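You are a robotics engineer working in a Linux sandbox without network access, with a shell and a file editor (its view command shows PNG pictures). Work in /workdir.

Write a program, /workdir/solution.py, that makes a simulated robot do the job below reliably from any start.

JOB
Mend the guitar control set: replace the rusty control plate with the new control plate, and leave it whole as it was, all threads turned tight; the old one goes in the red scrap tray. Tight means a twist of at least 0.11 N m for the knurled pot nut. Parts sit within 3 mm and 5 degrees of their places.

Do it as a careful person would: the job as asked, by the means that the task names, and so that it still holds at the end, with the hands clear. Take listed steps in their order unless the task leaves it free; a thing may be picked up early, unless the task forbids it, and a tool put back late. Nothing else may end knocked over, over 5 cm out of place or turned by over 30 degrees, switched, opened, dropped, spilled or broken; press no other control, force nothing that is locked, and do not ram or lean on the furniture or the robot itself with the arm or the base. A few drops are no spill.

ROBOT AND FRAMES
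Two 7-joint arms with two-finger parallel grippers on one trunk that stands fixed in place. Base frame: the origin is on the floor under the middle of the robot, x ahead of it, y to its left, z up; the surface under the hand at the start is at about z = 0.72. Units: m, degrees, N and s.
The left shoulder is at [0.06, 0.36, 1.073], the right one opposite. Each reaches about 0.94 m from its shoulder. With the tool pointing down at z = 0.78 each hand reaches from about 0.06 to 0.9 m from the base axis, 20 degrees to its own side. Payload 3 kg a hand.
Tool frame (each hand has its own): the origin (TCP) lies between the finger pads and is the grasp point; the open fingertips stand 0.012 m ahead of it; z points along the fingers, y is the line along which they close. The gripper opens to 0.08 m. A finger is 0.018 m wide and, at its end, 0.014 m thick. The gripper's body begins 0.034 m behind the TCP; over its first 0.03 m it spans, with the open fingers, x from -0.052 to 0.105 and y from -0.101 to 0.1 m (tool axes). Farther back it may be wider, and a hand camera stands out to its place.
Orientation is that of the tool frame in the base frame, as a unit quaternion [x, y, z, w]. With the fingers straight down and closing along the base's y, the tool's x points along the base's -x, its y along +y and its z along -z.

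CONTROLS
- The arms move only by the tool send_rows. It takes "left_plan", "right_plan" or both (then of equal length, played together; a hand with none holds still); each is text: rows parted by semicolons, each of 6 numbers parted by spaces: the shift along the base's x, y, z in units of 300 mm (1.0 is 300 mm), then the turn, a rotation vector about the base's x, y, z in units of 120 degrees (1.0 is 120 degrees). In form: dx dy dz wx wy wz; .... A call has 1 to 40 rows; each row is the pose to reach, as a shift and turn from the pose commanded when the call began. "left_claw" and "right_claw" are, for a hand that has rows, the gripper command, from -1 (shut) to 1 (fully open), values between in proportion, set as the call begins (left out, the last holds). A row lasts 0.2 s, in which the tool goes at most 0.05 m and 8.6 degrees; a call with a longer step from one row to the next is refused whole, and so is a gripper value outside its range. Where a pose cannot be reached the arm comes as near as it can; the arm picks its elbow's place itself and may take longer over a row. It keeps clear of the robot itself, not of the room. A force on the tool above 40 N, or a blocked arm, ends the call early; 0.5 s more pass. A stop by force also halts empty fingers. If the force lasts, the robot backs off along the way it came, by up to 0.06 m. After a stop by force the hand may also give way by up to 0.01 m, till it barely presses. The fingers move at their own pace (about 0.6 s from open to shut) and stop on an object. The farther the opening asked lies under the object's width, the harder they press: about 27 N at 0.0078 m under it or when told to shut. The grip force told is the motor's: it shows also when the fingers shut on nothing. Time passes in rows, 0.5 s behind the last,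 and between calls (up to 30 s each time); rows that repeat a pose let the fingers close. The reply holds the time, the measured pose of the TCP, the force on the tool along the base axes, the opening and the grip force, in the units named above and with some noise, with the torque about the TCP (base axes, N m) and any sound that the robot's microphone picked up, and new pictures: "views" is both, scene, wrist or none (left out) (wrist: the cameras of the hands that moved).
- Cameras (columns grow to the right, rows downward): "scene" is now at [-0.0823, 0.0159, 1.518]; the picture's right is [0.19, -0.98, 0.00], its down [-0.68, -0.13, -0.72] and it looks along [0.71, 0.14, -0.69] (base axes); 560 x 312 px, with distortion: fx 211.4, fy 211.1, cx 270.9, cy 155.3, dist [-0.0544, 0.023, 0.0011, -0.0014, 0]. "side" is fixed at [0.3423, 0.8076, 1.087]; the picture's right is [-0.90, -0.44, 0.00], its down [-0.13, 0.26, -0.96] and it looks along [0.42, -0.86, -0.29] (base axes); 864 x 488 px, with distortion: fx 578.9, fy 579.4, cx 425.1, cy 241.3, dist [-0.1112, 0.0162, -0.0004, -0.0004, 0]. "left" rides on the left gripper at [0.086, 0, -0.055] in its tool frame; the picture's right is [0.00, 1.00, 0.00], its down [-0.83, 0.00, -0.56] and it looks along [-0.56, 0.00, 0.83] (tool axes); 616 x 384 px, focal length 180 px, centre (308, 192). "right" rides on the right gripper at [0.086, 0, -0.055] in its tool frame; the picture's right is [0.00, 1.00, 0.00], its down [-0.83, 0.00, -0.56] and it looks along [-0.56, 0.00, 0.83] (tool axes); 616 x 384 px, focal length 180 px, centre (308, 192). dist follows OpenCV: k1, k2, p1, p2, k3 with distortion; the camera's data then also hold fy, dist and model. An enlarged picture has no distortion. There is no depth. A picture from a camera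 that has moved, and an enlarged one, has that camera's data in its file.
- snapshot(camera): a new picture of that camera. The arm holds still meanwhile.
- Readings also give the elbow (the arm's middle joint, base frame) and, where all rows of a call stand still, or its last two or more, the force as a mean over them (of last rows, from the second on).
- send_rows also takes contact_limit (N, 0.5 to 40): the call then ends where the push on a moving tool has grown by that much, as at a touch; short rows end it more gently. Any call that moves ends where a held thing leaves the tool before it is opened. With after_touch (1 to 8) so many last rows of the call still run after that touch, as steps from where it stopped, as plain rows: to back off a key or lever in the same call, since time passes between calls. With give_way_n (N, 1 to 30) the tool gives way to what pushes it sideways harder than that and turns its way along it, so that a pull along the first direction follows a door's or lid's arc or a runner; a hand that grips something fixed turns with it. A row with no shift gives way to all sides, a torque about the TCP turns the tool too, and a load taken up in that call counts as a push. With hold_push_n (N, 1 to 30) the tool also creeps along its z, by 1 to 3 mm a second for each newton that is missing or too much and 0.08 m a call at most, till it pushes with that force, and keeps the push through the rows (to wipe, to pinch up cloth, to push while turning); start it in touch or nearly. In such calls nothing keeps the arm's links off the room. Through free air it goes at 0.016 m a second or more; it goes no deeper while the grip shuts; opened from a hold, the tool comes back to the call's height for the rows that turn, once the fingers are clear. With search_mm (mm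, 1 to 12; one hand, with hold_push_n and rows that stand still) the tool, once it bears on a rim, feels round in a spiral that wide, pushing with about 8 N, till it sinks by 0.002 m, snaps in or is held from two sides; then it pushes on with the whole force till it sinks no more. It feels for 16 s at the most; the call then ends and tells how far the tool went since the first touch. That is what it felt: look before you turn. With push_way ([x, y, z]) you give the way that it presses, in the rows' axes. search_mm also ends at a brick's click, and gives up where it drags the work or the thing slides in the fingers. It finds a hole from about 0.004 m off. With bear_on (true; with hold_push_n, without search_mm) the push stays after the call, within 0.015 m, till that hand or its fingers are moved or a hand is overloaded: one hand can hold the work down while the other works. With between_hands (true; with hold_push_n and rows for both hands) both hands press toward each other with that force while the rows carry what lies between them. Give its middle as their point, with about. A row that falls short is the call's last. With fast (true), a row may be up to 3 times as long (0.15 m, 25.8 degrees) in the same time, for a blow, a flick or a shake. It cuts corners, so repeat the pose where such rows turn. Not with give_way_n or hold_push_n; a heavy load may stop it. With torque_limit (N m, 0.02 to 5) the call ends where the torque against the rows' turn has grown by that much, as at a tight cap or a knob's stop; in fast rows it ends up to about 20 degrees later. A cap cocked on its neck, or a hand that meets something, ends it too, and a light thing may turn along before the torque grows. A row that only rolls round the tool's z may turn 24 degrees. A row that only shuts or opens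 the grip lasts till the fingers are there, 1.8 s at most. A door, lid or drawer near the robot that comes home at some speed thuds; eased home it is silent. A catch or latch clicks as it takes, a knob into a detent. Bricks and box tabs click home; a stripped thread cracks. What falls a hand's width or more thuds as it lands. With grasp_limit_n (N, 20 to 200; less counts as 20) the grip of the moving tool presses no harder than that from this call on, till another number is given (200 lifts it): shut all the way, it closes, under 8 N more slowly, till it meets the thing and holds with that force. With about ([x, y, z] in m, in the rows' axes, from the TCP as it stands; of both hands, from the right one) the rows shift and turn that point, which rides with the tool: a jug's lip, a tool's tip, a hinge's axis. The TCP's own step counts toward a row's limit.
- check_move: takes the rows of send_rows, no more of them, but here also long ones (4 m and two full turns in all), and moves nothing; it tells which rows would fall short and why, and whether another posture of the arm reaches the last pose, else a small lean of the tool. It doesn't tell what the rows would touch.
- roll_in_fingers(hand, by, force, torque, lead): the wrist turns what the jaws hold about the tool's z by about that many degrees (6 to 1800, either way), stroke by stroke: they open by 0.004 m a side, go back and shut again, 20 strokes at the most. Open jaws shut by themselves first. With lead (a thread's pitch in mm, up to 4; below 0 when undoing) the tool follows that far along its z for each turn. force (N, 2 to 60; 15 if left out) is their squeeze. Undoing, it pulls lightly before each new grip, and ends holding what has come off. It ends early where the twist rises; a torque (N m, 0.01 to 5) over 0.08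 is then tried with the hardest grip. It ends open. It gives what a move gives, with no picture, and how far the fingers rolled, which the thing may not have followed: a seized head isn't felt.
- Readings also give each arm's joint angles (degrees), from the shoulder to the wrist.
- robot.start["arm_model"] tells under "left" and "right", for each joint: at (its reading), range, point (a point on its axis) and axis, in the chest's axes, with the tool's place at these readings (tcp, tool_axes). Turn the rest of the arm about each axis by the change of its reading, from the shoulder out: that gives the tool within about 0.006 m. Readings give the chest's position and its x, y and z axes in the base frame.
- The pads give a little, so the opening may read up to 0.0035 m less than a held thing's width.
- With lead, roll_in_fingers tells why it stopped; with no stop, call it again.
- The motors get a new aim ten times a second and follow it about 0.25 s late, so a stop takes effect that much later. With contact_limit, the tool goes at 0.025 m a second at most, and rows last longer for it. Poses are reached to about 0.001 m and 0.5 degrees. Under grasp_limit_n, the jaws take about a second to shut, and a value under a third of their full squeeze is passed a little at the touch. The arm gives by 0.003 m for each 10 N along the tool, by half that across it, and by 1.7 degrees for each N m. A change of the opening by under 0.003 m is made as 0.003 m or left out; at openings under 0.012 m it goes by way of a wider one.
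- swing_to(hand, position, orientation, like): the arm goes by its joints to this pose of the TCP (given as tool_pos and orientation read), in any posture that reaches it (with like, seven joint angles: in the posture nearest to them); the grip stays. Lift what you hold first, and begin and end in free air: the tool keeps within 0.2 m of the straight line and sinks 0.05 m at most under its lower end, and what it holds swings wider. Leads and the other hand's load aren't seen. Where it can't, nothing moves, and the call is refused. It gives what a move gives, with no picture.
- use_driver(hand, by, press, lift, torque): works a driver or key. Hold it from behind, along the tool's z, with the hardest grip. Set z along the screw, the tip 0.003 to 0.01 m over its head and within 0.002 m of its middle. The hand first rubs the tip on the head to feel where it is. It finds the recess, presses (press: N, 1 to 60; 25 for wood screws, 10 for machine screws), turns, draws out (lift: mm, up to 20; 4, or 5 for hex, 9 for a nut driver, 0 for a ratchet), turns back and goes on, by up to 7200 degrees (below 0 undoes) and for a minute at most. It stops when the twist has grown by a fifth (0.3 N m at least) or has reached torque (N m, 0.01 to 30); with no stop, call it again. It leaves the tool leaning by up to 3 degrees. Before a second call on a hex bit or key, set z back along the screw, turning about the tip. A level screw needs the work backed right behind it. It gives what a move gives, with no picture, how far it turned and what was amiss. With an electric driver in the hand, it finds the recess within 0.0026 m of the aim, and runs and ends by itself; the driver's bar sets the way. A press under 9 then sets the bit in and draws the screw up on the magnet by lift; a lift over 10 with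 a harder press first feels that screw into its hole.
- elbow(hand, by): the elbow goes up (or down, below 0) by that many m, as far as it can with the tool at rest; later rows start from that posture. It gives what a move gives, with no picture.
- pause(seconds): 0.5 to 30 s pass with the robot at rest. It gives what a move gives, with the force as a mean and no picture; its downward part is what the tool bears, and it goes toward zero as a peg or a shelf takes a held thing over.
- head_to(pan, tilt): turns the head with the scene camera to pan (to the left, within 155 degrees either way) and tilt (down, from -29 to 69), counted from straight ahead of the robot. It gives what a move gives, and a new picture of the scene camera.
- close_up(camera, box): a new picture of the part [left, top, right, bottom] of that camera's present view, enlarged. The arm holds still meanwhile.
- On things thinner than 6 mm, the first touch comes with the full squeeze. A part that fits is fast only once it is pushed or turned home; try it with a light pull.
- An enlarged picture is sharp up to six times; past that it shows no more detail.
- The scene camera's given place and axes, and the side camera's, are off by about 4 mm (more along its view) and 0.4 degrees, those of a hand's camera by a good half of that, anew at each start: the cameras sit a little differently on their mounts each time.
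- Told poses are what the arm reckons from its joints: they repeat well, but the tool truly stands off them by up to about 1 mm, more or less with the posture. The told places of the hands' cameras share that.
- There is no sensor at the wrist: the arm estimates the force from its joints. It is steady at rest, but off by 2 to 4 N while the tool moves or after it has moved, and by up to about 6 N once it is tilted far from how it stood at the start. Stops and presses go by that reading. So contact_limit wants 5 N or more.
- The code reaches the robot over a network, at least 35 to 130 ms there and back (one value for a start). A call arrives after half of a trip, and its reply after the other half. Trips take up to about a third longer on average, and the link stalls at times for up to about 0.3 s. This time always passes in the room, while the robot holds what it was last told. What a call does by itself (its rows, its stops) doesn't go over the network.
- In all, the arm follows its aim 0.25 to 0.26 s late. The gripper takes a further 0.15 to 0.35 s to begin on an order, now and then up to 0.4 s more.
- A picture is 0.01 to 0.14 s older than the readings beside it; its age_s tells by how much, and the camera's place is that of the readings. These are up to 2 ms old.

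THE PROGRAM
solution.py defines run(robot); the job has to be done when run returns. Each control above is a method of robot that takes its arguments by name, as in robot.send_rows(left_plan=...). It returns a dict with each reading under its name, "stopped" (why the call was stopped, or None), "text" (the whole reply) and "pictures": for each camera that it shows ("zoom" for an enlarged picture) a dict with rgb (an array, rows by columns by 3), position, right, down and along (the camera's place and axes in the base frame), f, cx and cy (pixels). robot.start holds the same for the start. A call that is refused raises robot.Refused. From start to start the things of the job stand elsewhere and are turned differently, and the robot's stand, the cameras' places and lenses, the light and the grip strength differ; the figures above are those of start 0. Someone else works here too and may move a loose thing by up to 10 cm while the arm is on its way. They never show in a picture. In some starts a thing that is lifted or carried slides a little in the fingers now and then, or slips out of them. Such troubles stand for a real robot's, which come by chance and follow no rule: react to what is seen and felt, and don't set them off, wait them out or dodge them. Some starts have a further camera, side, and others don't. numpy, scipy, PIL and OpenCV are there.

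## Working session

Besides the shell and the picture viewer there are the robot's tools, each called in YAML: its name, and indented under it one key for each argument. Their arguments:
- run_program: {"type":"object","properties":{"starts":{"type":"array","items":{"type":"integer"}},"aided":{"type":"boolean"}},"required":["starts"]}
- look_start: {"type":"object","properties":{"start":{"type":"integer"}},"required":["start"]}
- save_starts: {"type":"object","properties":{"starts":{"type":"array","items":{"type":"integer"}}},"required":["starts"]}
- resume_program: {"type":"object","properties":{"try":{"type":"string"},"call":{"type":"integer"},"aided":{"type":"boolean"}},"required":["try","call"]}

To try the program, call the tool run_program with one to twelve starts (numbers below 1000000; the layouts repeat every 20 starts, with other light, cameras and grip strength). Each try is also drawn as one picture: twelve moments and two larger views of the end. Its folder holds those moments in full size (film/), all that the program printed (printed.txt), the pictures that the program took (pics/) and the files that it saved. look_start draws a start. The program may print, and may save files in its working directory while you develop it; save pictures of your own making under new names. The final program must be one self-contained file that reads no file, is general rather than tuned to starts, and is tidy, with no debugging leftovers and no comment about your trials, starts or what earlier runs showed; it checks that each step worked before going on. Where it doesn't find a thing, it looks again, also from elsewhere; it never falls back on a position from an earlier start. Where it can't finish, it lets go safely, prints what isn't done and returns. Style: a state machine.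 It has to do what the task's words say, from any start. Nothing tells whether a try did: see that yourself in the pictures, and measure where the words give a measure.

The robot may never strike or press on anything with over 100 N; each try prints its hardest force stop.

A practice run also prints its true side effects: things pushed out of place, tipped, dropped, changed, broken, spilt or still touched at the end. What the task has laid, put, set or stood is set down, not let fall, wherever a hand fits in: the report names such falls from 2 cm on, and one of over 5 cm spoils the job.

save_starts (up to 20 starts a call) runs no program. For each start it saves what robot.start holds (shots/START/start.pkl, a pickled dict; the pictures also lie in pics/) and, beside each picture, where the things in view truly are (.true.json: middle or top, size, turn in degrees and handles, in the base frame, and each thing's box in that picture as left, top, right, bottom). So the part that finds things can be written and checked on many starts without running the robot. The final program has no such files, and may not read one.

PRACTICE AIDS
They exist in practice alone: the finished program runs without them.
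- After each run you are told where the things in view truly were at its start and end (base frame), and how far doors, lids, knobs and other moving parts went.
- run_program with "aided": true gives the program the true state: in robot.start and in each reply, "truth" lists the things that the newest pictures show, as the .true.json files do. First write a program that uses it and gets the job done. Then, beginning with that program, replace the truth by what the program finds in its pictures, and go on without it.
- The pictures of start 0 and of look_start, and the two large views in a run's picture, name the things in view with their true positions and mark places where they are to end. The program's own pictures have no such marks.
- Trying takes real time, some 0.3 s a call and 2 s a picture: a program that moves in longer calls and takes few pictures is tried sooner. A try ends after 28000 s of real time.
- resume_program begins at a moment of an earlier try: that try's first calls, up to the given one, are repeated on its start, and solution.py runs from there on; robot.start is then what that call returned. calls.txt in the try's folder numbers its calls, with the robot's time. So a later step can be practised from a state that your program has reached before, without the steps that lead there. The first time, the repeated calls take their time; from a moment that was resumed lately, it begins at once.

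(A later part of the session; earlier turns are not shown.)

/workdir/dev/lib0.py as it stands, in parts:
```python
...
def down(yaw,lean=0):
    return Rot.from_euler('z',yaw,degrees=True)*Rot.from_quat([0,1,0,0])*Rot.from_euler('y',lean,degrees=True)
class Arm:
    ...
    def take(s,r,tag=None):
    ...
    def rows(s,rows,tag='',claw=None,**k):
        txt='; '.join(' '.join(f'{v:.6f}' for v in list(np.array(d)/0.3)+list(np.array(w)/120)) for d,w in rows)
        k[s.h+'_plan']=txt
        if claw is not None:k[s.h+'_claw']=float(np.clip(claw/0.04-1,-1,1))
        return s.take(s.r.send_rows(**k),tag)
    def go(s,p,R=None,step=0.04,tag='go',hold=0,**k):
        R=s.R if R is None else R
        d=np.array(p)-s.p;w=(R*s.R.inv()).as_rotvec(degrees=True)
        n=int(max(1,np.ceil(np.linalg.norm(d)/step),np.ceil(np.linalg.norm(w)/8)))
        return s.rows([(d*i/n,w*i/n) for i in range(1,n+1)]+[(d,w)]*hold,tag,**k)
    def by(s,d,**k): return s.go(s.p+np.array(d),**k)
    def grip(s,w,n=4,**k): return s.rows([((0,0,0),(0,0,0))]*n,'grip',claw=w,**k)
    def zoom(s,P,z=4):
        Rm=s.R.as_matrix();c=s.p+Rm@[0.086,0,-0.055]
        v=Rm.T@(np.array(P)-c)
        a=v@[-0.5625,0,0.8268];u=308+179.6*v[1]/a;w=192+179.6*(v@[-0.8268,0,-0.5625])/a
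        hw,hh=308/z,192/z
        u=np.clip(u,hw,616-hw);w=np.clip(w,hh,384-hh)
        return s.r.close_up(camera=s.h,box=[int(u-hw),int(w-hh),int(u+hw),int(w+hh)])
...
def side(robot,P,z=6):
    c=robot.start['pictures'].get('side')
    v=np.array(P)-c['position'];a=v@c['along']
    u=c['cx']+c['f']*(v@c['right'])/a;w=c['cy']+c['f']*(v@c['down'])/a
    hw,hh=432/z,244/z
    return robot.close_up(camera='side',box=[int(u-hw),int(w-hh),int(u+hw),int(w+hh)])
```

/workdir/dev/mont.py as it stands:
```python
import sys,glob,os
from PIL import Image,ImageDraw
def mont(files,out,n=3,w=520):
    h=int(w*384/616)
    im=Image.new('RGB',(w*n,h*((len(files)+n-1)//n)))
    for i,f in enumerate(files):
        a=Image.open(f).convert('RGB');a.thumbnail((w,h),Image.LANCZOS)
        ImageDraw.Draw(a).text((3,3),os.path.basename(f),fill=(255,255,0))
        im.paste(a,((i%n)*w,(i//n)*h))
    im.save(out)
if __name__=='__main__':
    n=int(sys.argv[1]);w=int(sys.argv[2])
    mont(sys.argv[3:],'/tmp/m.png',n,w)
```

resume_program:
  try: "004_start2"
  call: 24
  aided: true

```text
start 2: the program ran to its end; ended at 119 s after 58 calls; force stops 0; side effects: cp nut1 is still touched; picture: runs/005_start2/film.png
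truly, at the start (base frame, m): new control plate middle [0.545, 0.165, 0.739], turned -90.0 degrees; knurled pot nut middle [0.585, -0.034, 0.775], turned -90.0 degrees; knurled control knob middle [0.585, -0.034, 0.79], turned -90.0 degrees; knurled pot nut middle [0.585, -0.088, 0.775], turned -90.0 degrees; knurled control knob middle [0.585, -0.088, 0.79], turned -90.0 degrees; rusty control plate middle [0.585, -0.03, 0.771], turned -90.0 degrees; scrap tray top [0.595, -0.23, 0.733], turned -90.0 degrees; red scrap tray middle [0.595, -0.23, 0.74], turned -90.0 degrees; harness holder middle [0.585, -0.03, 0.761], turned -90.0 degrees; repair parts board middle [0.595, -0.03, 0.729], turned -90.0 degrees; blue flannel middle [0.73, -0.451, 0.737], its own corners [[0.7, -0.378, 0.721], [0.656, -0.479, 0.722], [0.753, -0.547, 0.727], [0.804, -0.371, 0.723]], 30% lying open; repair leaflet middle [0.844, -0.12, 0.853], turned -89.0 degrees; red tape gun middle [0.93, 0.396, 0.749], turned -90.0 degrees
truly, at the end (base frame, m): new control plate middle [0.545, 0.165, 0.739], turned -90.0 degrees; knurled pot nut middle [0.585, -0.035, 0.775], turned -90.0 degrees; knurled control knob middle [0.517, 0.006, 0.739], turned -90.0 degrees; knurled pot nut middle [0.584, -0.089, 0.775], turned -107.0 degrees; knurled control knob middle [0.517, -0.089, 0.739], turned -90.0 degrees; rusty control plate middle [0.585, -0.031, 0.771], turned -90.0 degrees; scrap tray top [0.595, -0.23, 0.733], turned -90.0 degrees; harness holder middle [0.585, -0.031, 0.761], turned -90.0 degrees; repair parts board middle [0.595, -0.03, 0.729], turned -90.0 degrees; red scrap tray middle [0.595, -0.23, 0.74], turned -90.0 degrees; repair leaflet middle [0.844, -0.12, 0.853],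 turned -89.0 degrees; blue flannel middle [0.73, -0.451, 0.737], its own corners [[0.7, -0.378, 0.721], [0.656, -0.479, 0.722], [0.753, -0.547, 0.727], [0.804, -0.371, 0.723]], 30% lying open; red tape gun middle [0.93, 0.396, 0.749], turned -90.0 degrees
g=26.4 stop=None []
[do] t=93.0 p=[ 0.585  -0.0875  0.786 ] rv=[  0.    0.  -76.1] F=[-0.2, -3.2, -1.0] M=[0.34, 0.02, -0.09] w=0.0139 g=26.3 stop=None []
[do] t=94.6 p=[ 0.5851 -0.0875  0.786 ] rv=[  0.    0.  -80.1] F=[0.1, -1.4, -0.7] M=[0.08, 0.04, -0.06] w=0.0139 g=26.1 stop=None []
[do] t=96.1 p=[ 0.5851 -0.0875  0.786 ] rv=[  0.1   0.1 -84.2] F=[-0.5, -0.3, -0.9] M=[0.3, -0.19, -0.14] w=0.0139 g=26.2 stop=None []
      knurled pot nut [0.585, -0.088, 0.775] -62.0 0
      harness holder [0.585, -0.03, 0.761] -90.0 0
[do] t=98.8 p=[ 0.5851 -0.0876  0.786 ] rv=[  0.1   0.1 -88.1] F=[-1.2, -1.6, -1.8] M=[0.16, -0.13, -0.15] w=0.0139 g=26.0 stop=None []
[do] t=100.3 p=[ 0.5852 -0.0876  0.786 ] rv=[  0.1   0.1 -92.3] F=[-0.6, -2.0, -2.0] M=[0.24, -0.06, -0.17] w=0.0139 g=25.8 stop=None []
[do] t=101.9 p=[ 0.5852 -0.0876  0.786 ] rv=[  0.1   0.  -96.2] F=[-1.9, -0.5, -1.5] M=[0.11, -0.15, -0.23] w=0.0139 g=25.3 stop=None []
[do] t=103.5 p=[ 0.5852 -0.0876  0.786 ] rv=[   0.1    0.  -100. ] F=[-1.1, -1.9, -0.1] M=[0.11, -0.23, -0.14] w=0.0139 g=26.0 stop=None []
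      knurled pot nut [0.585, -0.088, 0.775] -78.0 0
      harness holder [0.585, -0.03, 0.761] -90.0 0
[do] t=106.1 p=[ 0.5853 -0.0876  0.786 ] rv=[   0.1    0.  -104. ] F=[0.0, -2.1, -0.9] M=[0.17, -0.03, -0.11] w=0.0139 g=26.1 stop=None []
[do] t=107.7 p=[ 0.5853 -0.0876  0.786 ] rv=[   0.1    0.  -108.2] F=[-1.0, -1.4, -2.2] M=[0.09, -0.18, -0.12] w=0.0139 g=26.3 stop=None []
[do] t=109.2 p=[ 0.5853 -0.0876  0.786 ] rv=[   0.1    0.  -112.4] F=[1.0, -1.5, -2.3] M=[0.19, 0.15, -0.16] w=0.0139 g=26.0 stop=None []
[do] t=110.8 p=[ 0.5854 -0.0876  0.786 ] rv=[   0.1    0.  -115.9] F=[0.0, -1.1, 0.0] M=[0.17, 0.03, -0.08] w=0.0139 g=25.8 stop=None []
      knurled pot nut [0.585, -0.088, 0.775] -93.0 0
      harness holder [0.585, -0.03, 0.761] -90.0 0
[do] t=113.4 p=[ 0.5854 -0.0877  0.7859] rv=[   0.1    0.  -120.2] F=[-0.7, -1.5, -2.2] M=[0.25, -0.13, 0.06] w=0.0139 g=25.7 stop=None []
[do] t=115.1 p=[ 0.5853 -0.0878  0.7859] rv=[   0.     0.3 -124.1] F=[0.5, -1.8, -0.9] M=[0.24, 0.0, 0.01] w=0.0139 g=26.1 stop=None []
[do] t=116.7 p=[ 0.5849 -0.088   0.786 ] rv=[  -0.1    0.1 -128. ] F=[-1.9, -1.5, -3.4] M=[0.24, -0.16, 0.05] w=0.0142 g=25.8 stop=None []
[do] t=118.2 p=[ 0.5844 -0.0882  0.7859] rv=[  -0.1    0.  -132.1] F=[-3.4, -2.2, -0.3] M=[0.33, -0.02, -0.06] w=0.0142 g=25.9 stop=None []
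      knurled pot nut [0.584, -0.089, 0.775] -107.0 0
      harness holder [0.585, -0.031, 0.761] -90.0 0
```

```bash
cd /workdir; d=$(ls -d runs/* | tail -1); cat $d/printed.txt | sed 's/stop=None \[\]//' | head -60
```

```text
[pos] t=41.9 p=[ 0.5854 -0.088   0.7861] rv=[   0.3   -0.1 -120.3] F=[-1.7, -0.5, -0.6] M=[0.12, -0.15, -0.03] w=0.0259 g=0.0 
[free+] t=43.5 p=[ 0.5849 -0.088   0.786 ] rv=[  -0.1    0.1 -116.2] F=[-1.2, -1.8, -0.6] M=[0.17, -0.13, -0.08] w=0.0259 g=0.1 
[free+] t=45.0 p=[ 0.5851 -0.0879  0.7862] rv=[   0.     0.1 -112.2] F=[-1.6, -0.6, -2.3] M=[0.09, -0.25, -0.13] w=0.0259 g=0.0 
[free+] t=46.6 p=[ 0.5851 -0.0878  0.7861] rv=[   0.     0.  -108.4] F=[-1.3, -1.4, -1.1] M=[0.21, -0.15, -0.09] w=0.0259 g=0.1 
[free-] t=48.2 p=[ 0.5852 -0.0879  0.7862] rv=[   0.    0. -112.] F=[-1.4, -0.6, -1.6] M=[0.12, -0.13, -0.06] w=0.0259 g=0.0 
[free-] t=49.8 p=[ 0.5852 -0.088   0.7863] rv=[   0.    0. -116.] F=[-0.3, -2.4, -0.9] M=[0.31, 0.02, -0.02] w=0.0259 g=0.1 
[free-] t=51.3 p=[ 0.5852 -0.0879  0.7858] rv=[   0.     0.  -120.2] F=[-0.2, -1.8, -0.4] M=[0.19, -0.05, -0.07] w=0.0259 g=0.1 
[free+] t=52.9 p=[ 0.5854 -0.0877  0.7859] rv=[   0.     0.  -116.1] F=[-1.2, -1.9, -1.3] M=[0.27, -0.09, -0.07] w=0.0259 g=0.1 
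[free+] t=54.4 p=[ 0.5854 -0.0876  0.786 ] rv=[   0.1    0.1 -112. ] F=[-2.2, -2.2, -1.8] M=[0.22, -0.19, -0.09] w=0.0259 g=0.0 
[grip] t=56.2 p=[ 0.5853 -0.0875  0.7859] rv=[   0.1    0.1 -112. ] F=[-2.6, -2.5, -1.1] M=[0.33, -0.13, -0.08] w=0.0139 g=25.4 
[undo] t=57.5 p=[ 0.5852 -0.0876  0.7859] rv=[   0.1    0.1 -110.4] F=[0.6, -0.2, -0.8] M=[0.35, -0.07, -0.11] w=0.0139 g=26.3 
[undo] t=58.9 p=[ 0.5852 -0.0876  0.7859] rv=[   0.3    0.1 -108.3] F=[-1.0, -2.4, -1.6] M=[0.35, -0.08, -0.11] w=0.0139 g=25.8 
[undo] t=60.3 p=[ 0.5852 -0.0876  0.7859] rv=[   0.1    0.1 -106.2] F=[0.4, 1.7, -1.2] M=[0.24, -0.03, -0.16] w=0.0139 g=26.3 
[undo] t=61.6 p=[ 0.5851 -0.0876  0.7859] rv=[   0.1    0.1 -104.4] F=[0.0, 0.4, -0.5] M=[0.1, 0.06, -0.21] w=0.0139 g=25.7 
[undo] t=63.0 p=[ 0.5851 -0.0876  0.7859] rv=[   0.1    0.1 -102.1] F=[-1.3, -1.0, -1.6] M=[0.26, -0.18, -0.12] w=0.0139 g=26.4 
[undo] t=64.3 p=[ 0.5851 -0.0875  0.7859] rv=[   0.     0.  -100.3] F=[-1.6, -1.8, -0.8] M=[0.27, -0.12, -0.12] w=0.0139 g=26.0 
[undo] t=65.7 p=[ 0.5851 -0.0875  0.7859] rv=[  0.   -0.1 -98.3] F=[-0.7, -0.5, -1.9] M=[0.12, -0.14, -0.12] w=0.0139 g=26.1 
[undo] t=67.0 p=[ 0.5851 -0.0875  0.786 ] rv=[  0.1  -0.1 -96. ] F=[-0.1, -0.6, -1.3] M=[0.16, -0.02, -0.15] w=0.0139 g=26.0 
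[undo] t=68.8 p=[ 0.585  -0.0875  0.786 ] rv=[  0.1  -0.1 -90.2] F=[0.0, -0.1, -2.2] M=[0.06, 0.04, -0.08] w=0.0139 g=26.2 
[undo] t=70.5 p=[ 0.5849 -0.0875  0.786 ] rv=[  0.1   0.  -84.1] F=[0.7, 0.0, -1.1] M=[0.05, 0.12, -0.11] w=0.0139 g=25.5 
[undo] t=72.3 p=[ 0.585  -0.0874  0.7861] rv=[  0.1  -0.1 -78.1] F=[-0.9, 0.0, -3.0] M=[0.04, -0.04, -0.16] w=0.0139 g=26.2 
[undo] t=74.1 p=[ 0.585  -0.0875  0.7861] rv=[  0.1   0.  -72.3] F=[0.2, -2.0, -2.1] M=[0.22, -0.04, -0.13] w=0.0139 g=26.0 
[undo] t=75.8 p=[ 0.5849 -0.0875  0.7861] rv=[  0.1   0.  -66.3] F=[-0.6, -0.9, -2.0] M=[0.06, -0.2, -0.12] w=0.0139 g=25.7 
[undo] t=77.6 p=[ 0.5848 -0.0875  0.7861] rv=[  0.1  -0.1 -60.3] F=[-1.5, -1.3, -1.6] M=[0.11, -0.31, -0.17] w=0.0139 g=26.5 
      knurled pot nut [0.585, -0.089, 0.776] -38.0 0
      harness holder [0.585, -0.031, 0.761] -90.0 0
[undo] t=81.6 p=[ 0.5855 -0.0884  0.7866] rv=[ -0.4   0.1 120.4] F=[-2.3, -4.4, -2.8] M=[0.12, -0.14, -0.18] w=0.0139 g=25.9 
      knurled pot nut [0.585, -0.088, 0.776] 142.0 0
      harness holder [0.585, -0.03, 0.761] -90.0 0
[do] t=85.7 p=[ 0.5849 -0.0875  0.7861] rv=[  0.    0.  -60.2] F=[-1.2, -0.5, -0.2] M=[-0.07, -0.19, -0.19] w=0.0139 g=26.6 
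[do] t=87.2 p=[ 0.5849 -0.0875  0.7861] rv=[  0.    0.  -64.2] F=[-0.3, -0.8, -1.4] M=[0.04, -0.11, -0.13] w=0.0139 g=26.0 
[do] t=88.8 p=[ 0.585  -0.0875  0.7861] rv=[  0.    0.  -68.2] F=[-2.2, -0.6, -1.4] M=[0.06, -0.25, -0.14] w=0.0139 g=25.9 
      knurled pot nut [0.585, -0.088, 0.776] -46.0 0
      harness holder [0.585, -0.03, 0.761] -90.0 0
[do] t=91.5 p=[ 0.585  -0.0875  0.786 ] rv=[  0.   0. -72.] F=[-1.4, -1.6, -0.4] M=[0.06, -0.18, -0.19] w=0.0139 g=26.4 
[do] t=93.0 p=[ 0.585  -0.0875  0.786 ] rv=[  0.    0.  -76.1] F=[-0.2, -3.2, -1.0] M=[0.34, 0.02, -0.09] w=0.0139 g=26.3 
[do] t=94.6 p=[ 0.5851 -0.0875  0.786 ] rv=[  0.    0.  -80.1] F=[0.1, -1.4, -0.7] M=[0.08, 0.04, -0.06] w=0.0139 g=26.1 
[do] t=96.1 p=[ 0.5851 -0.0875  0.786 ] rv=[  0.1   0.1 -84.2] F=[-0.5, -0.3, -0.9] M=[0.3, -0.19, -0.14] w=0.0139 g=26.2 
      knurled pot nut [0.585, -0.088, 0.775] -62.0 0
      harness holder [0.585, -0.03, 0.761] -90.0 0
[do] t=98.8 p=[ 0.5851 -0.0876  0.786 ] rv=[  0.1   0.1 -88.1] F=[-1.2, -1.6, -1.8] M=[0.16, -0.13, -0.15] w=0.0139 g=26.0 
[do] t=100.3 p=[ 0.5852 -0.0876  0.786 ] rv=[  0.1   0.1 -92.3] F=[-0.6, -2.0, -2.0] M=[0.24, -0.06, -0.17] w=0.0139 g=25.8 
[do] t=101.9 p=[ 0.5852 -0.0876  0.786 ] rv=[  0.1   0.  -96.2] F=[-1.9, -0.5, -1.5] M=[0.11, -0.15, -0.23] w=0.0139 g=25.3 
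[do] t=103.5 p=[ 0.5852 -0.0876  0.786 ] rv=[   0.1    0.  -100. ] F=[-1.1, -1.9, -0.1] M=[0.11, -0.23, -0.14] w=0.0139 g=26.0 
      knurled pot nut [0.585, -0.088, 0.775] -78.0 0
      harness holder [0.585, -0.03, 0.761] -90.0 0
[do] t=106.1 p=[ 0.5853 -0.0876  0.786 ] rv=[   0.1    0.  -104. ] F=[0.0, -2.1, -0.9] M=[0.17, -0.03, -0.11] w=0.0139 g=26.1 
[do] t=107.7 p=[ 0.5853 -0.0876  0.786 ] rv=[   0.1    0.  -108.2] F=[-1.0, -1.4, -2.2] M=[0.09, -0.18, -0.12] w=0.0139 g=26.3 
[do] t=109.2 p=[ 0.5853 -0.0876  0.786 ] rv=[   0.1    0.  -112.4] F=[1.0, -1.5, -2.3] M=[0.19, 0.15, -0.16] w=0.0139 g=26.0 
[do] t=110.8 p=[ 0.5854 -0.0876  0.786 ] rv=[   0.1    0.  -115.9] F=[0.0, -1.1, 0.0] M=[0.17, 0.03, -0.08] w=0.0139 g=25.8 
      knurled pot nut [0.585, -0.088, 0.775] -93.0 0
      harness holder [0.585, -0.03, 0.761] -90.0 0
[do] t=113.4 p=[ 0.5854 -0.0877  0.7859] rv=[   0.1    0.  -120.2] F=[-0.7, -1.5, -2.2] M=[0.25, -0.13, 0.06] w=0.0139 g=25.7 
[do] t=115.1 p=[ 0.5853 -0.0878  0.7859] rv=[   0.     0.3 -124.1] F=[0.5, -1.8, -0.9] M=[0.24, 0.0, 0.01] w=0.0139 g=26.1 
[do] t=116.7 p=[ 0.5849 -0.088   0.786 ] rv=[  -0.1    0.1 -128. ] F=[-1.9, -1.5, -3.4] M=[0.24, -0.16, 0.05] w=0.0142 g=25.8 
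[do] t=118.2 p=[ 0.5844 -0.0882  0.7859] rv=[  -0.1    0.  -132.1] F=[-3.4, -2.2, -0.3] M=[0.33, -0.02, -0.06] w=0.0142 g=25.9 
      knurled pot nut [0.584, -0.089, 0.775] -107.0 0
      harness holder [0.585, -0.031, 0.761] -90.0 0
```

```bash
cd /workdir/dev; tail -3 ../runs/005_start2/calls.txt; cat >> lib0.py <<'E'
_log=open('log.txt','w')
def print(*a):
    _log.write(' '.join(str(x) for x in a)+'\n');_log.flush()
def roll(A,deg,step=22,tag=None,dz=0,**k):
    n=int(np.ceil(abs(deg)/step))
    return A.rows([((0,0,dz*i/n),(0,0,deg*i/n)) for i in range(1,n+1)]+[((0,0,dz),(0,0,deg))]*k.pop('hold',0),tag,**k)
def tr(robot,keys=('nut','holder')):
    r=robot.close_up(camera='side',box=[0,0,864,488])
    return ' | '.join(f"{t['name'][-6:]} {t['centre']} {t['yaw']} {t['tilt']}" for t in r['truth'] if any(k in t['name'] for k in keys))
E
cat > e4.py <<'E'
def run(robot):
    A=Arm(robot,'right')
    def m(tag):
        r=robot.pause(seconds=3);A.take(r)
        print(tag,round((A.R*down(0).inv()).as_rotvec(degrees=True)[2],1),r['right_force'],r['right_moment'],A.w,[l for l in r['text'].split('\n') if 'heard' in l or 'mean' in l])
    m('now');m('now')
    roll(A,40,step=4);m('back');print(tr(robot))
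    roll(A,-6,step=2);m('free')
    for j in range(22):
        r=roll(A,-3 if j<14 else -8,step=2,hold=1);
        if 'heard' in r['text']:print(r['text'])
        m('do')
        if j%3==0:print(tr(robot))
E
cat lib0.py e4.py > ../solution.py
```

```text
80 118.2 s send_rows
81 119.3 s pause
82 119.3 s close_up
```

resume_program:
  try: "005_start2"
  call: 82
  aided: true

```text
start 2: the program ran to its end; ended at 240 s after 59 calls; force stops 0; side effects: cp nut1 is still touched; picture: runs/006_start2/film.png
truly, at the start (base frame, m): new control plate middle [0.545, 0.165, 0.739], turned -90.0 degrees; knurled pot nut middle [0.585, -0.034, 0.775], turned -90.0 degrees; knurled control knob middle [0.585, -0.034, 0.79], turned -90.0 degrees; knurled pot nut middle [0.585, -0.088, 0.775], turned -90.0 degrees; knurled control knob middle [0.585, -0.088, 0.79], turned -90.0 degrees; rusty control plate middle [0.585, -0.03, 0.771], turned -90.0 degrees; scrap tray top [0.595, -0.23, 0.733], turned -90.0 degrees; red scrap tray middle [0.595, -0.23, 0.74], turned -90.0 degrees; harness holder middle [0.585, -0.03, 0.761], turned -90.0 degrees; repair parts board middle [0.595, -0.03, 0.729], turned -90.0 degrees; blue flannel middle [0.73, -0.451, 0.737], its own corners [[0.7, -0.378, 0.721], [0.656, -0.479, 0.722], [0.753, -0.547, 0.727], [0.804, -0.371, 0.723]], 30% lying open; repair leaflet middle [0.844, -0.12, 0.853], turned -89.0 degrees; red tape gun middle [0.93, 0.396, 0.749], turned -90.0 degrees
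truly, at the end (base frame, m): new control plate middle [0.546, 0.165, 0.739], turned -90.0 degrees; knurled pot nut middle [0.585, -0.035, 0.775], turned -91.0 degrees; knurled control knob middle [0.518, 0.006, 0.739], turned -90.0 degrees; knurled pot nut middle [0.585, -0.089, 0.775], turned -110.0 degrees; knurled control knob middle [0.518, -0.089, 0.739], turned -90.0 degrees; rusty control plate middle [0.585, -0.031, 0.771], turned -91.0 degrees; scrap tray top [0.595, -0.23, 0.733], turned -90.0 degrees; harness holder middle [0.585, -0.031, 0.761], turned -91.0 degrees; repair parts board middle [0.596, -0.03, 0.729], turned -90.0 degrees; red scrap tray middle [0.595, -0.23, 0.74], turned -90.0 degrees; repair leaflet middle [0.844, -0.12, 0.853], turned -89.0 degrees; blue flannel middle [0.73, -0.451, 0.737], its own corners [[0.7, -0.378, 0.721], [0.656, -0.479, 0.722], [0.753, -0.547, 0.727], [0.804, -0.371, 0.723]], 30% lying open; red tape gun middle [0.93, 0.396, 0.749], turned -90.0 degrees
```

```bash
cd /workdir; d=$(ls -d runs/* | tail -1); ls $d; cat $d/log.txt | sed 's/stop=None \[\]//' | head -60
```

```text
calls.txt
film
film.png
log.txt
pics
printed.txt
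solution.py
now -132.1 [-3.0, -1.1, -0.8] [0.3, -0.04, -0.09] 0.0142 ['left_mean force: [-0.83, -0.9, 0.18]', 'right_mean force: [-3.36, -1.43, -0.72]']
now -132.1 [-2.8, -0.7, -1.0] [0.21, -0.15, -0.07] 0.0142 ['left_mean force: [-0.83, -0.9, 0.18]', 'right_mean force: [-3.29, -1.0, -0.88]']
back -92.3 [-3.7, -0.9, -1.3] [0.19, 0.05, -0.1] 0.0139 ['left_mean force: [-0.92, -0.88, 0.28]', 'right_mean force: [-3.95, -0.93, -1.32]']
ot nut [0.585, -0.035, 0.775] -90.0 0 | ot nut [0.585, -0.089, 0.775] -71.0 0 | holder [0.585, -0.031, 0.761] -90.0 0
free -98.2 [-0.6, -1.7, -1.5] [0.23, 0.05, -0.03] 0.0139 ['left_mean force: [-0.9, -0.87, 0.24]', 'right_mean force: [-0.75, -1.42, -1.5]']
do -101.1 [-0.9, -1.4, -0.3] [0.15, -0.09, -0.04] 0.0139 ['left_mean force: [-0.9, -0.87, 0.22]', 'right_mean force: [-1.32, -1.2, -0.24]']
ot nut [0.585, -0.035, 0.775] -90.0 0 | ot nut [0.585, -0.089, 0.775] -80.0 0 | holder [0.585, -0.031, 0.761] -90.0 0
do -104.1 [-1.1, 0.2, -1.3] [-0.11, -0.04, -0.07] 0.0139 ['left_mean force: [-0.92, -0.88, 0.22]', 'right_mean force: [-1.11, 0.21, -1.26]']
do -107.0 [-1.0, -0.6, -2.6] [-0.05, -0.13, -0.06] 0.0139 ['left_mean force: [-0.93, -0.93, 0.23]', 'right_mean force: [-1.01, -0.57, -2.66]']
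do -110.0 [-0.4, 0.0, -0.4] [-0.12, 0.0, -0.08] 0.0139 ['left_mean force: [-0.95, -0.99, 0.23]', 'right_mean force: [-0.41, -0.02, -0.39]']
ot nut [0.585, -0.035, 0.775] -90.0 0 | ot nut [0.585, -0.089, 0.775] -88.0 0 | holder [0.585, -0.031, 0.761] -90.0 0
do -113.0 [0.0, -0.7, -2.7] [0.0, 0.02, -0.11] 0.0139 ['left_mean force: [-0.91, -1.17, 0.29]', 'right_mean force: [0.07, -0.69, -2.65]']
do -115.9 [0.7, -1.7, -2.2] [0.17, 0.07, -0.16] 0.0139 ['left_mean force: [-0.91, -1.18, 0.31]', 'right_mean force: [0.69, -1.66, -2.31]']
do -119.2 [-1.3, -1.8, -2.1] [0.15, -0.15, -0.12] 0.0139 ['left_mean force: [-0.91, -1.22, 0.3]', 'right_mean force: [-1.29, -1.81, -2.06]']
ot nut [0.585, -0.035, 0.775] -90.0 0 | ot nut [0.585, -0.089, 0.775] -97.0 0 | holder [0.585, -0.031, 0.761] -90.0 0
do -122.1 [-1.0, -2.3, -0.8] [0.21, -0.15, -0.09] 0.0139 ['left_mean force: [-0.95, -1.26, 0.3]', 'right_mean force: [-0.95, -2.29, -0.83]']
do -125.2 [-1.0, -1.8, -0.3] [0.21, -0.09, -0.12] 0.0139 ['left_mean force: [-0.94, -1.23, 0.27]', 'right_mean force: [-0.9, -1.75, -0.31]']
do -128.0 [-0.6, -0.5, -1.7] [0.08, -0.11, -0.12] 0.0139 ['left_mean force: [-0.93, -1.25, 0.24]', 'right_mean force: [-0.66, -0.5, -1.66]']
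ot nut [0.585, -0.035, 0.775] -90.0 0 | ot nut [0.585, -0.089, 0.775] -104.0 0 | holder [0.585, -0.031, 0.761] -90.0 0
do -131.0 [-1.7, -1.1, -2.3] [0.11, -0.13, -0.14] 0.0142 ['left_mean force: [-0.93, -1.27, 0.26]', 'right_mean force: [-1.63, -1.15, -2.37]']
do -134.1 [-3.2, -1.3, -0.6] [0.18, -0.04, -0.11] 0.0142 ['left_mean force: [-1.01, -1.2, 0.26]', 'right_mean force: [-3.35, -1.61, -0.56]']
do -134.8 [-2.9, 0.2, -0.9] [0.02, 0.09, -0.12] 0.0142 ['left_mean force: [-1.07, -1.05, 0.46]', 'right_mean force: [-3.18, 0.08, -0.98]']
ot nut [0.585, -0.035, 0.775] -91.0 0 | ot nut [0.584, -0.089, 0.775] -109.0 0 | holder [0.585, -0.031, 0.761] -91.0 0
do -135.0 [-3.1, 0.7, -0.9] [-0.09, -0.01, -0.11] 0.0142 ['left_mean force: [-1.05, -1.05, 0.46]', 'right_mean force: [-3.08, 0.44, -0.81]']
do -135.0 [-1.8, 0.8, -0.9] [0.04, 0.05, -0.14] 0.0142 ['left_mean force: [-1.04, -1.07, 0.46]', 'right_mean force: [-2.16, 0.98, -0.79]']
do -135.0 [-1.3, 0.9, -0.7] [-0.02, 0.03, -0.16] 0.0142 ['left_mean force: [-1.05, -1.06, 0.47]', 'right_mean force: [-1.49, 1.03, -0.76]']
ot nut [0.585, -0.035, 0.775] -91.0 0 | ot nut [0.584, -0.089, 0.775] -110.0 0 | holder [0.585, -0.031, 0.761] -91.0 0
do -135.0 [-1.0, 0.7, -0.8] [-0.03, 0.01, -0.15] 0.0142 ['left_mean force: [-1.06, -1.04, 0.49]', 'right_mean force: [-1.07, 0.86, -0.76]']
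do -135.0 [-0.8, 0.6, -0.7] [-0.02, 0.02, -0.16] 0.0142 ['left_mean force: [-1.09, -1.05, 0.5]', 'right_mean force: [-0.83, 0.68, -0.77]']
do -135.0 [-0.6, 0.5, -0.8] [-0.03, 0.02, -0.15] 0.0142 ['left_mean force: [-1.09, -1.04, 0.49]', 'right_mean force: [-0.62, 0.55, -0.75]']
ot nut [0.585, -0.035, 0.775] -91.0 0 | ot nut [0.584, -0.089, 0.775] -110.0 0 | holder [0.585, -0.031, 0.761] -91.0 0
do -135.0 [-0.5, 0.4, -0.8] [-0.01, 0.02, -0.16] 0.0142 ['left_mean force: [-1.1, -1.07, 0.48]', 'right_mean force: [-0.53, 0.42, -0.78]']
do -135.0 [-0.4, 0.4, -0.9] [-0.02, 0.02, -0.15] 0.0142 ['left_mean force: [-1.11, -1.08, 0.51]', 'right_mean force: [-0.46, 0.31, -0.84]']
do -135.0 [-0.3, 0.2, -0.8] [-0.02, 0.02, -0.15] 0.0142 ['left_mean force: [-1.14, -1.08, 0.52]', 'right_mean force: [-0.37, 0.28, -0.84]']
ot nut [0.585, -0.035, 0.775] -91.0 0 | ot nut [0.585, -0.089, 0.775] -110.0 0 | holder [0.585, -0.031, 0.761] -91.0 0
```

```bash
cd /workdir/dev; tail -1 ../runs/006_start2/calls.txt; cat > e4.py <<'E'
def run(robot):
    A=Arm(robot,'right')
    A.grip(0.026);roll(A,200);A.go([0.5853,-0.0885,0.7857],hold=1);A.grip(0)
    def m(tag):
        r=A.last
        print(tag,round((A.R*down(0).inv()).as_rotvec(degrees=True)[2],1),r['right_force'],r['right_moment'],A.w,[l for l in r['text'].split('\n') if 'heard' in l])
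    for j in range(30):
        r=roll(A,-6,step=3,hold=2);
        m('do')
        if j%3==0:print(tr(robot))
E
cat lib0.py e4.py > ../solution.py
```

```text
141 239.5 s close_up
```

resume_program:
  try: "005_start2"
  call: 82
  aided: true

```text
start 2: the program ran to its end; ended at 168 s after 44 calls; force stops 0; side effects: cp nut1 is still touched; picture: runs/007_start2/film.png
truly, at the start (base frame, m): new control plate middle [0.545, 0.165, 0.739], turned -90.0 degrees; knurled pot nut middle [0.585, -0.034, 0.775], turned -90.0 degrees; knurled control knob middle [0.585, -0.034, 0.79], turned -90.0 degrees; knurled pot nut middle [0.585, -0.088, 0.775], turned -90.0 degrees; knurled control knob middle [0.585, -0.088, 0.79], turned -90.0 degrees; rusty control plate middle [0.585, -0.03, 0.771], turned -90.0 degrees; scrap tray top [0.595, -0.23, 0.733], turned -90.0 degrees; red scrap tray middle [0.595, -0.23, 0.74], turned -90.0 degrees; harness holder middle [0.585, -0.03, 0.761], turned -90.0 degrees; repair parts board middle [0.595, -0.03, 0.729], turned -90.0 degrees; blue flannel middle [0.73, -0.451, 0.737], its own corners [[0.7, -0.378, 0.721], [0.656, -0.479, 0.722], [0.753, -0.547, 0.727], [0.804, -0.371, 0.723]], 30% lying open; repair leaflet middle [0.844, -0.12, 0.853], turned -89.0 degrees; red tape gun middle [0.93, 0.396, 0.749], turned -90.0 degrees
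truly, at the end (base frame, m): new control plate middle [0.545, 0.164, 0.739], turned -90.0 degrees; knurled pot nut middle [0.586, -0.035, 0.775], turned -90.0 degrees; knurled control knob middle [0.517, 0.006, 0.739], turned -90.0 degrees; knurled pot nut middle [0.586, -0.089, 0.775], turned -117.0 degrees; knurled control knob middle [0.517, -0.089, 0.739], turned -90.0 degrees; rusty control plate middle [0.586, -0.031, 0.771], turned -90.0 degrees; scrap tray top [0.595, -0.23, 0.733], turned -90.0 degrees; harness holder middle [0.586, -0.031, 0.761], turned -90.0 degrees; repair parts board middle [0.595, -0.03, 0.729], turned -90.0 degrees; red scrap tray middle [0.595, -0.23, 0.74], turned -90.0 degrees; repair leaflet middle [0.844, -0.12, 0.853], turned -89.0 degrees; blue flannel middle [0.73, -0.451, 0.737], its own corners [[0.7, -0.378, 0.721], [0.656, -0.479, 0.722], [0.753, -0.547, 0.727], [0.804, -0.371, 0.723]], 30% lying open; red tape gun middle [0.93, 0.396, 0.749], turned -90.0 degrees
```

```bash
cd /workdir; d=$(ls -d runs/* | tail -1); cat $d/log.txt | sed 's/stop=None \[\]//' | head -60
```

```text
[grip] t=121.1 p=[ 0.5853 -0.0885  0.7861] rv=[   0.    -0.1 -132.1] F=[-1.9, -1.2, -1.3] M=[0.31, -0.21, -0.15] w=0.0262 g=0.2 
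[go] t=124.6 p=[ 0.5857 -0.0894  0.7859] rv=[ 0.   0.2 67.7] F=[-1.0, 0.3, -1.7] M=[-0.1, 0.04, -0.11] w=0.0262 g=0.1 
[grip] t=126.3 p=[ 0.5852 -0.0891  0.7858] rv=[ 0.   0.2 67.7] F=[-3.4, 2.1, -1.5] M=[-0.19, -0.03, -0.14] w=0.0149 g=26.5 
do 61.8 [-0.9, -0.5, -2.2] [0.04, 0.03, -0.13] 0.0146 []
ot nut [0.585, -0.035, 0.775] -90.0 0 | ot nut [0.586, -0.089, 0.775] -106.0 0 | holder [0.585, -0.031, 0.761] -90.0 0
do 55.8 [-3.7, -0.5, -0.4] [0.06, -0.17, -0.13] 0.0142 []
do 50.1 [0.0, -0.7, -2.2] [0.11, 0.04, -0.07] 0.0139 []
do 44.0 [-2.9, 0.3, -1.3] [0.01, 0.1, -0.04] 0.0142 []
ot nut [0.585, -0.035, 0.775] -90.0 0 | ot nut [0.586, -0.089, 0.775] -110.0 0 | holder [0.585, -0.031, 0.761] -90.0 0
do 38.1 [-3.2, -1.2, -0.1] [0.24, -0.08, -0.01] 0.0142 []
do 32.0 [-1.4, -1.8, -1.2] [0.29, -0.17, -0.04] 0.0146 []
do 25.9 [-0.3, -0.7, -2.6] [0.03, -0.09, 0.02] 0.0149 []
ot nut [0.585, -0.035, 0.775] -90.0 0 | ot nut [0.586, -0.089, 0.775] -115.0 0 | holder [0.585, -0.031, 0.761] -90.0 0
do 20.0 [-3.2, 0.5, -1.9] [0.14, -0.23, -0.03] 0.0149 []
do 13.8 [-2.6, 0.1, -1.3] [0.13, -0.02, -0.1] 0.0149 []
do 7.8 [-0.2, 0.6, -2.3] [0.23, -0.1, -0.19] 0.0144 []
ot nut [0.586, -0.035, 0.775] -90.0 0 | ot nut [0.586, -0.089, 0.775] -115.0 0 | holder [0.586, -0.031, 0.761] -90.0 0
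do 1.8 [-2.9, 2.8, -1.4] [0.06, -0.13, -0.27] 0.0142 []
do -4.1 [-0.9, 2.1, -2.2] [0.24, 0.05, -0.08] 0.0142 []
do -10.0 [0.3, 1.9, -0.6] [0.13, -0.16, 0.04] 0.0144 []
ot nut [0.586, -0.035, 0.775] -90.0 0 | ot nut [0.586, -0.089, 0.775] -115.0 0 | holder [0.586, -0.031, 0.761] -90.0 0
do -16.1 [-0.1, 1.8, -2.2] [0.14, 0.01, -0.05] 0.0146 []
do -21.8 [0.3, 2.2, -1.9] [0.13, -0.06, -0.16] 0.0149 []
do -28.0 [0.0, 3.7, -2.1] [-0.03, -0.06, -0.09] 0.0149 []
ot nut [0.586, -0.035, 0.775] -90.0 0 | ot nut [0.586, -0.089, 0.775] -115.0 0 | holder [0.586, -0.031, 0.761] -90.0 0
do -34.0 [-1.7, -0.7, -0.5] [0.01, -0.3, -0.18] 0.0146 []
do -40.2 [0.5, -1.0, -1.6] [0.14, -0.09, -0.22] 0.0144 []
do -46.2 [-1.0, -1.0, -2.3] [0.14, -0.19, -0.2] 0.0139 []
ot nut [0.586, -0.035, 0.775] -90.0 0 | ot nut [0.586, -0.089, 0.775] -115.0 0 | holder [0.586, -0.031, 0.761] -90.0 0
do -52.0 [-1.9, -0.2, -2.8] [0.09, -0.26, -0.12] 0.0142 []
do -57.7 [0.2, -1.5, -2.5] [0.13, -0.09, -0.11] 0.0144 []
do -63.8 [-1.5, -0.2, -2.1] [-0.03, -0.09, 0.02] 0.0149 []
ot nut [0.586, -0.035, 0.775] -90.0 0 | ot nut [0.586, -0.089, 0.775] -116.0 0 | holder [0.586, -0.031, 0.761] -90.0 0
do -70.2 [0.2, 0.8, -1.8] [0.03, 0.08, -0.1] 0.0149 []
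do -76.4 [0.3, -1.2, -1.9] [0.07, 0.15, -0.16] 0.0149 []
do -82.0 [-1.7, 0.0, 0.0] [0.13, -0.05, -0.16] 0.0146 []
ot nut [0.586, -0.035, 0.775] -90.0 0 | ot nut [0.586, -0.089, 0.775] -116.0 0 | holder [0.586, -0.031, 0.761] -90.0 0
do -88.2 [-0.3, -1.6, -1.0] [0.26, 0.1, -0.26] 0.0142 []
do -93.9 [-1.0, -0.2, -0.5] [-0.04, -0.06, -0.06] 0.0139 []
do -99.8 [0.5, 0.0, -2.1] [-0.02, 0.16, -0.02] 0.0142 []
ot nut [0.586, -0.035, 0.775] -90.0 0 | ot nut [0.586, -0.089, 0.775] -116.0 0 | holder [0.586, -0.031, 0.761] -90.0 0
do -106.0 [-0.5, -0.1, -2.0] [0.0, 0.0, -0.05] 0.0146 []
do -112.2 [-0.3, -1.2, -1.2] [0.14, 0.07, -0.16] 0.0149 []
```

```bash
cd /workdir/dev; cat > e4.py <<'E'
def run(robot):
    A=Arm(robot,'right')
    roll(A,100,step=10);print(tr(robot))
    A.grip(0.026);A.go([0.585,-0.0887,0.7853],down(0),hold=1)
    for tq in (0.12,0.2,0.3):
        r=A.take(robot.roll_in_fingers(hand='right',by=300,force=27,lead=0.75,torque=tq),'roll')
        print(tr(robot))
    A.by([0,0,0.08],claw=0.016)
    A.go([0.5,-0.2,0.85],down(0))
    A.zoom(A.p+[0,0,-0.003],6)
    A.grip(0)
    A.zoom(A.p+[0,0,-0.003],6)
    A.grip(0.08)
    A.zoom(A.p+[0,0.045,-0.003],6)
    c=robot.start['pictures']['side'];print(c['position'],c['along'])
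    P=np.array([0.5,-0.42,0.88])
    A.go(P,down(0))
    side(robot,P,6)
    A.go(P,down(90))
    side(robot,P,6)
E
cat lib0.py e4.py > ../solution.py
```

```text
(no output)
```

resume_program:
  try: "005_start2"
  call: 82
  aided: true

```text
start 2: the program crashed; ended at 206 s after 17 calls; force stops 0; side effects: none; picture: runs/008_start2/film.png
truly, at the start (base frame, m): new control plate middle [0.545, 0.165, 0.739], turned -90.0 degrees; knurled pot nut middle [0.585, -0.034, 0.775], turned -90.0 degrees; knurled control knob middle [0.585, -0.034, 0.79], turned -90.0 degrees; knurled pot nut middle [0.585, -0.088, 0.775], turned -90.0 degrees; knurled control knob middle [0.585, -0.088, 0.79], turned -90.0 degrees; rusty control plate middle [0.585, -0.03, 0.771], turned -90.0 degrees; scrap tray top [0.595, -0.23, 0.733], turned -90.0 degrees; red scrap tray middle [0.595, -0.23, 0.74], turned -90.0 degrees; harness holder middle [0.585, -0.03, 0.761], turned -90.0 degrees; repair parts board middle [0.595, -0.03, 0.729], turned -90.0 degrees; blue flannel middle [0.73, -0.451, 0.737], its own corners [[0.7, -0.378, 0.721], [0.656, -0.479, 0.722], [0.753, -0.547, 0.727], [0.804, -0.371, 0.723]], 30% lying open; repair leaflet middle [0.844, -0.12, 0.853], turned -89.0 degrees; red tape gun middle [0.93, 0.396, 0.749], turned -90.0 degrees
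truly, at the end (base frame, m): new control plate middle [0.545, 0.165, 0.739], turned -90.0 degrees; knurled pot nut middle [0.585, -0.035, 0.775], turned -90.0 degrees; knurled control knob middle [0.517, 0.006, 0.739], turned -90.0 degrees; knurled pot nut middle [0.585, -0.089, 0.775], turned -118.0 degrees; knurled control knob middle [0.517, -0.089, 0.739], turned -90.0 degrees; rusty control plate middle [0.585, -0.031, 0.771], turned -90.0 degrees; scrap tray top [0.595, -0.23, 0.733], turned -90.0 degrees; red scrap tray middle [0.595, -0.23, 0.74], turned -90.0 degrees; harness holder middle [0.585, -0.031, 0.761], turned -90.0 degrees; repair parts board middle [0.595, -0.03, 0.729], turned -90.0 degrees; repair leaflet middle [0.844, -0.12, 0.853], turned -89.0 degrees; blue flannel middle [0.73, -0.451, 0.737], its own corners [[0.7, -0.378, 0.721], [0.656, -0.479, 0.722], [0.753, -0.547, 0.727], [0.804, -0.371, 0.723]], 30% lying open; red tape gun middle [0.93, 0.396, 0.749], turned -90.0 degrees
Traceback (most recent call last):
  File "solution.py", line 72, in run
    c=robot.start['pictures']['side'];print(c['position'],c['along'])
      ~~~~~~~~~~~~~~~~~~~~~~~^^^^^^^^
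KeyError: 'side'
```

```bash
cd /workdir; d=$(ls -d runs/* | tail -1); cat $d/log.txt | sed 's/stop=None \[\]//' | head -60;  python3 dev/mont.py 3 600 $(ls $d/pics/*zoom.png | tail -5)
```

```text
ot nut [0.585, -0.035, 0.775] -90.0 0 | ot nut [0.585, -0.089, 0.776] -11.0 0 | holder [0.585, -0.031, 0.761] -90.0 0
[grip] t=124.1 p=[ 0.5841 -0.0878  0.7862] rv=[  0.   -0.2 -31.9] F=[0.1, -1.6, -3.0] M=[0.14, 0.1, -0.13] w=0.0259 g=0.1 
[go] t=125.7 p=[ 0.5857 -0.0887  0.7849] rv=[-0.1  0.  -0.2] F=[-1.8, 0.2, -1.2] M=[0.0, -0.17, -0.11] w=0.0259 g=0.1 
[roll] t=139.9 p=[ 0.5851 -0.0889  0.7847] rv=[ -0.1   0.  -92.6] F=[-1.2, -0.9, -1.7] M=[0.11, -0.07, -0.08] w=0.024 g=0.0 stop=the twist at the wrist rose to the torque asked for ['fingers rolled: 65.0', 'strokes: 3', 'stopped: the twist at the wrist rose to the torque asked for']
ot nut [0.585, -0.035, 0.775] -90.0 0 | ot nut [0.585, -0.089, 0.775] -113.0 0 | holder [0.585, -0.031, 0.761] -90.0 0
[roll] t=169.7 p=[ 0.5852 -0.0883  0.7855] rv=[ -0.1   0.1 -32.6] F=[-1.0, -1.9, -2.7] M=[0.35, 0.04, -0.1] w=0.0238 g=0.1 stop=None ['fingers rolled: 300.0', 'strokes: 3']
ot nut [0.585, -0.035, 0.775] -90.0 0 | ot nut [0.585, -0.089, 0.775] -117.0 0 | holder [0.585, -0.031, 0.761] -90.0 0
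[roll] t=199.4 p=[ 0.5845 -0.0886  0.7858] rv=[ 0.2  0.  27.8] F=[-1.5, -0.6, -0.8] M=[0.07, -0.14, -0.13] w=0.0247 g=0.1 stop=None ['fingers rolled: 300.0', 'strokes: 3']
ot nut [0.585, -0.035, 0.775] -90.0 0 | ot nut [0.585, -0.089, 0.775] -118.0 0 | holder [0.585, -0.031, 0.761] -90.0 0
[go] t=200.5 p=[ 0.5851 -0.0886  0.8658] rv=[ 0.1 -0.1 27.9] F=[0.0, -0.3, -2.2] M=[-0.01, 0.15, -0.12] w=0.0156 g=0.1 
[go] t=201.9 p=[ 0.499  -0.2009  0.8502] rv=[ 0.   0.  -0.5] F=[0.3, 0.5, -0.1] M=[-0.21, 0.07, -0.21] w=0.0156 g=0.0 
[grip] t=203.7 p=[ 0.4993 -0.1995  0.8501] rv=[-0.1  0.2 -0.3] F=[-0.7, -1.0, -0.4] M=[-0.03, -0.02, -0.21] w=0.0 g=21.0 
[grip] t=205.9 p=[ 0.4993 -0.1995  0.8501] rv=[-0.1  0.2 -0.3] F=[-0.7, -0.9, -0.4] M=[-0.04, -0.02, -0.2] w=0.0799 g=0.0 
```

View /tmp/m.png

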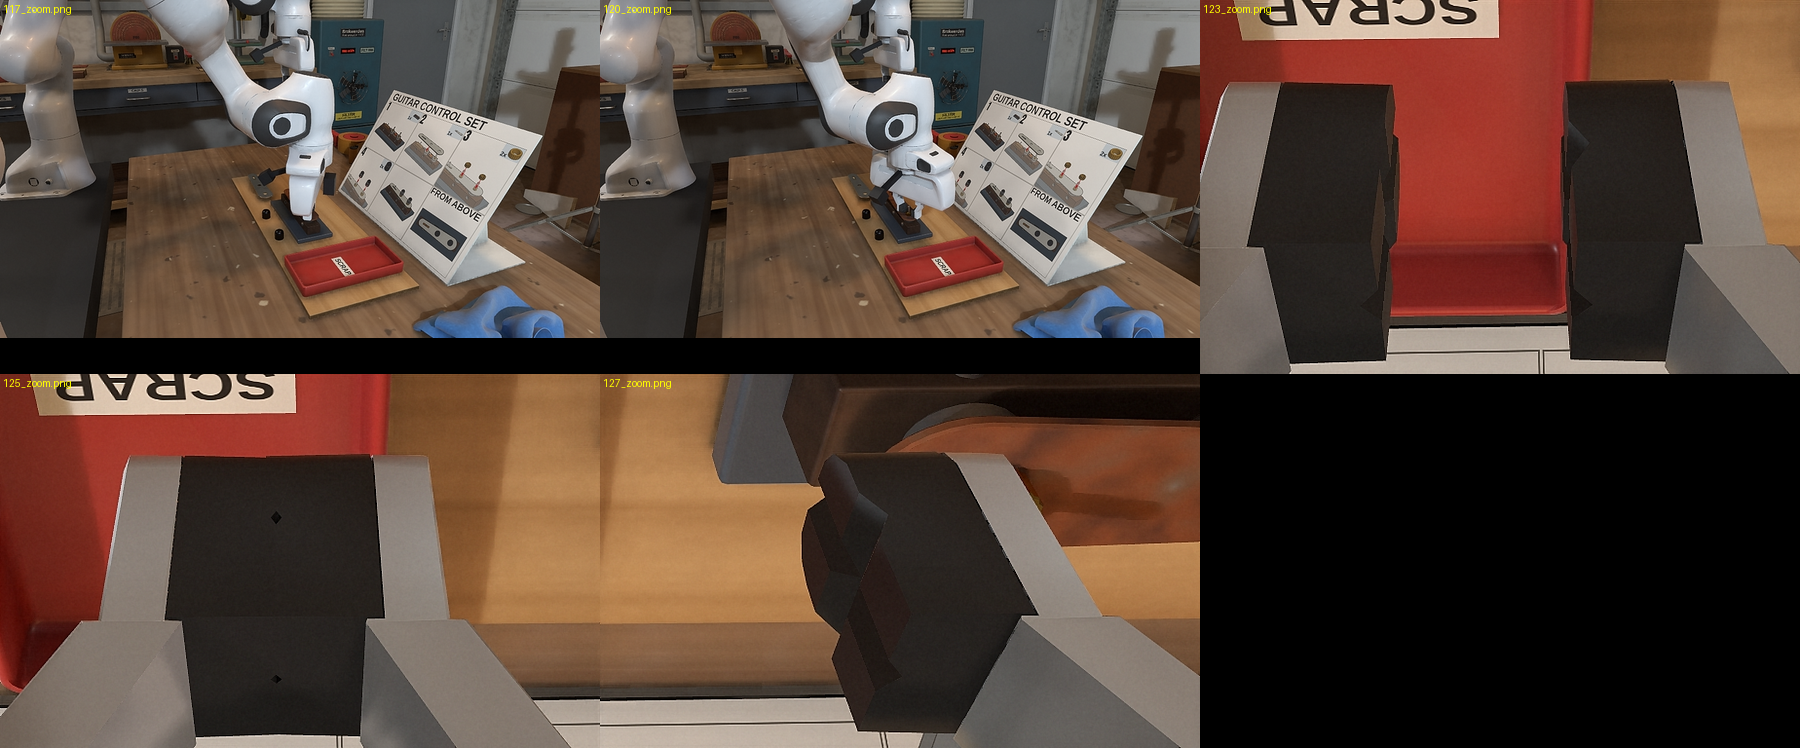

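```bash
cd /workdir/dev; cat > e4.py <<'E'
def run(robot):
    A=Arm(robot,'right')
    def yaw(): return round((A.R*down(0).inv()).as_rotvec(degrees=True)[2],1)
    def test(tag,deg,step,tq):
        y=yaw();r=roll(A,deg,step=step,torque_limit=tq)
        print(tag,'step',step,'limit',tq,'from',y,'to',yaw(),'STOP' if r['stopped'] else '-',r['right_moment'][2],A.w,[l for l in r['text'].split('\n') if 'heard' in l])
    A.grip(0.026);roll(A,130);A.go([0.585,-0.0887,0.7857],down(0),hold=1);roll(A,170)
    for tq,st in ((0.04,8),(0.07,8),(0.1,8),(0.04,3),(0.07,3)): test('free',-50,st,tq)
    roll(A,170-yaw());A.grip(0)
    for tq in (0.12,0.14,0.16,0.18,0.2,0.25): test('nut',-45,4,tq)
    print(tr(robot))
    A.grip(0.026);roll(A,170-yaw());A.go([0.585,-0.0887,0.7842],hold=2,tag='low');A.grip(0)
    for tq in (0.12,0.14,0.16,0.18,0.2,0.25): test('nut low',-45,4,tq)
    print(tr(robot))
    A.grip(0.026);roll(A,170-yaw());A.grip(0)
    test('fast',-280,23,0.6)
    print(tr(robot))
    A.grip(0.026);A.by([0,0,0.03]);roll(A,90-yaw());A.go([0.585,-0.0347,0.815]);A.go([0.585,-0.0347,0.7853],step=0.005,hold=1,tag='other');A.grip(0)
    for tq in (0.07,0.1,0.14): 
        test('untouched do',-15,2,tq)
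        print(tr(robot))
E
cat lib0.py e4.py > ../solution.py
```

```text
(no output)
```

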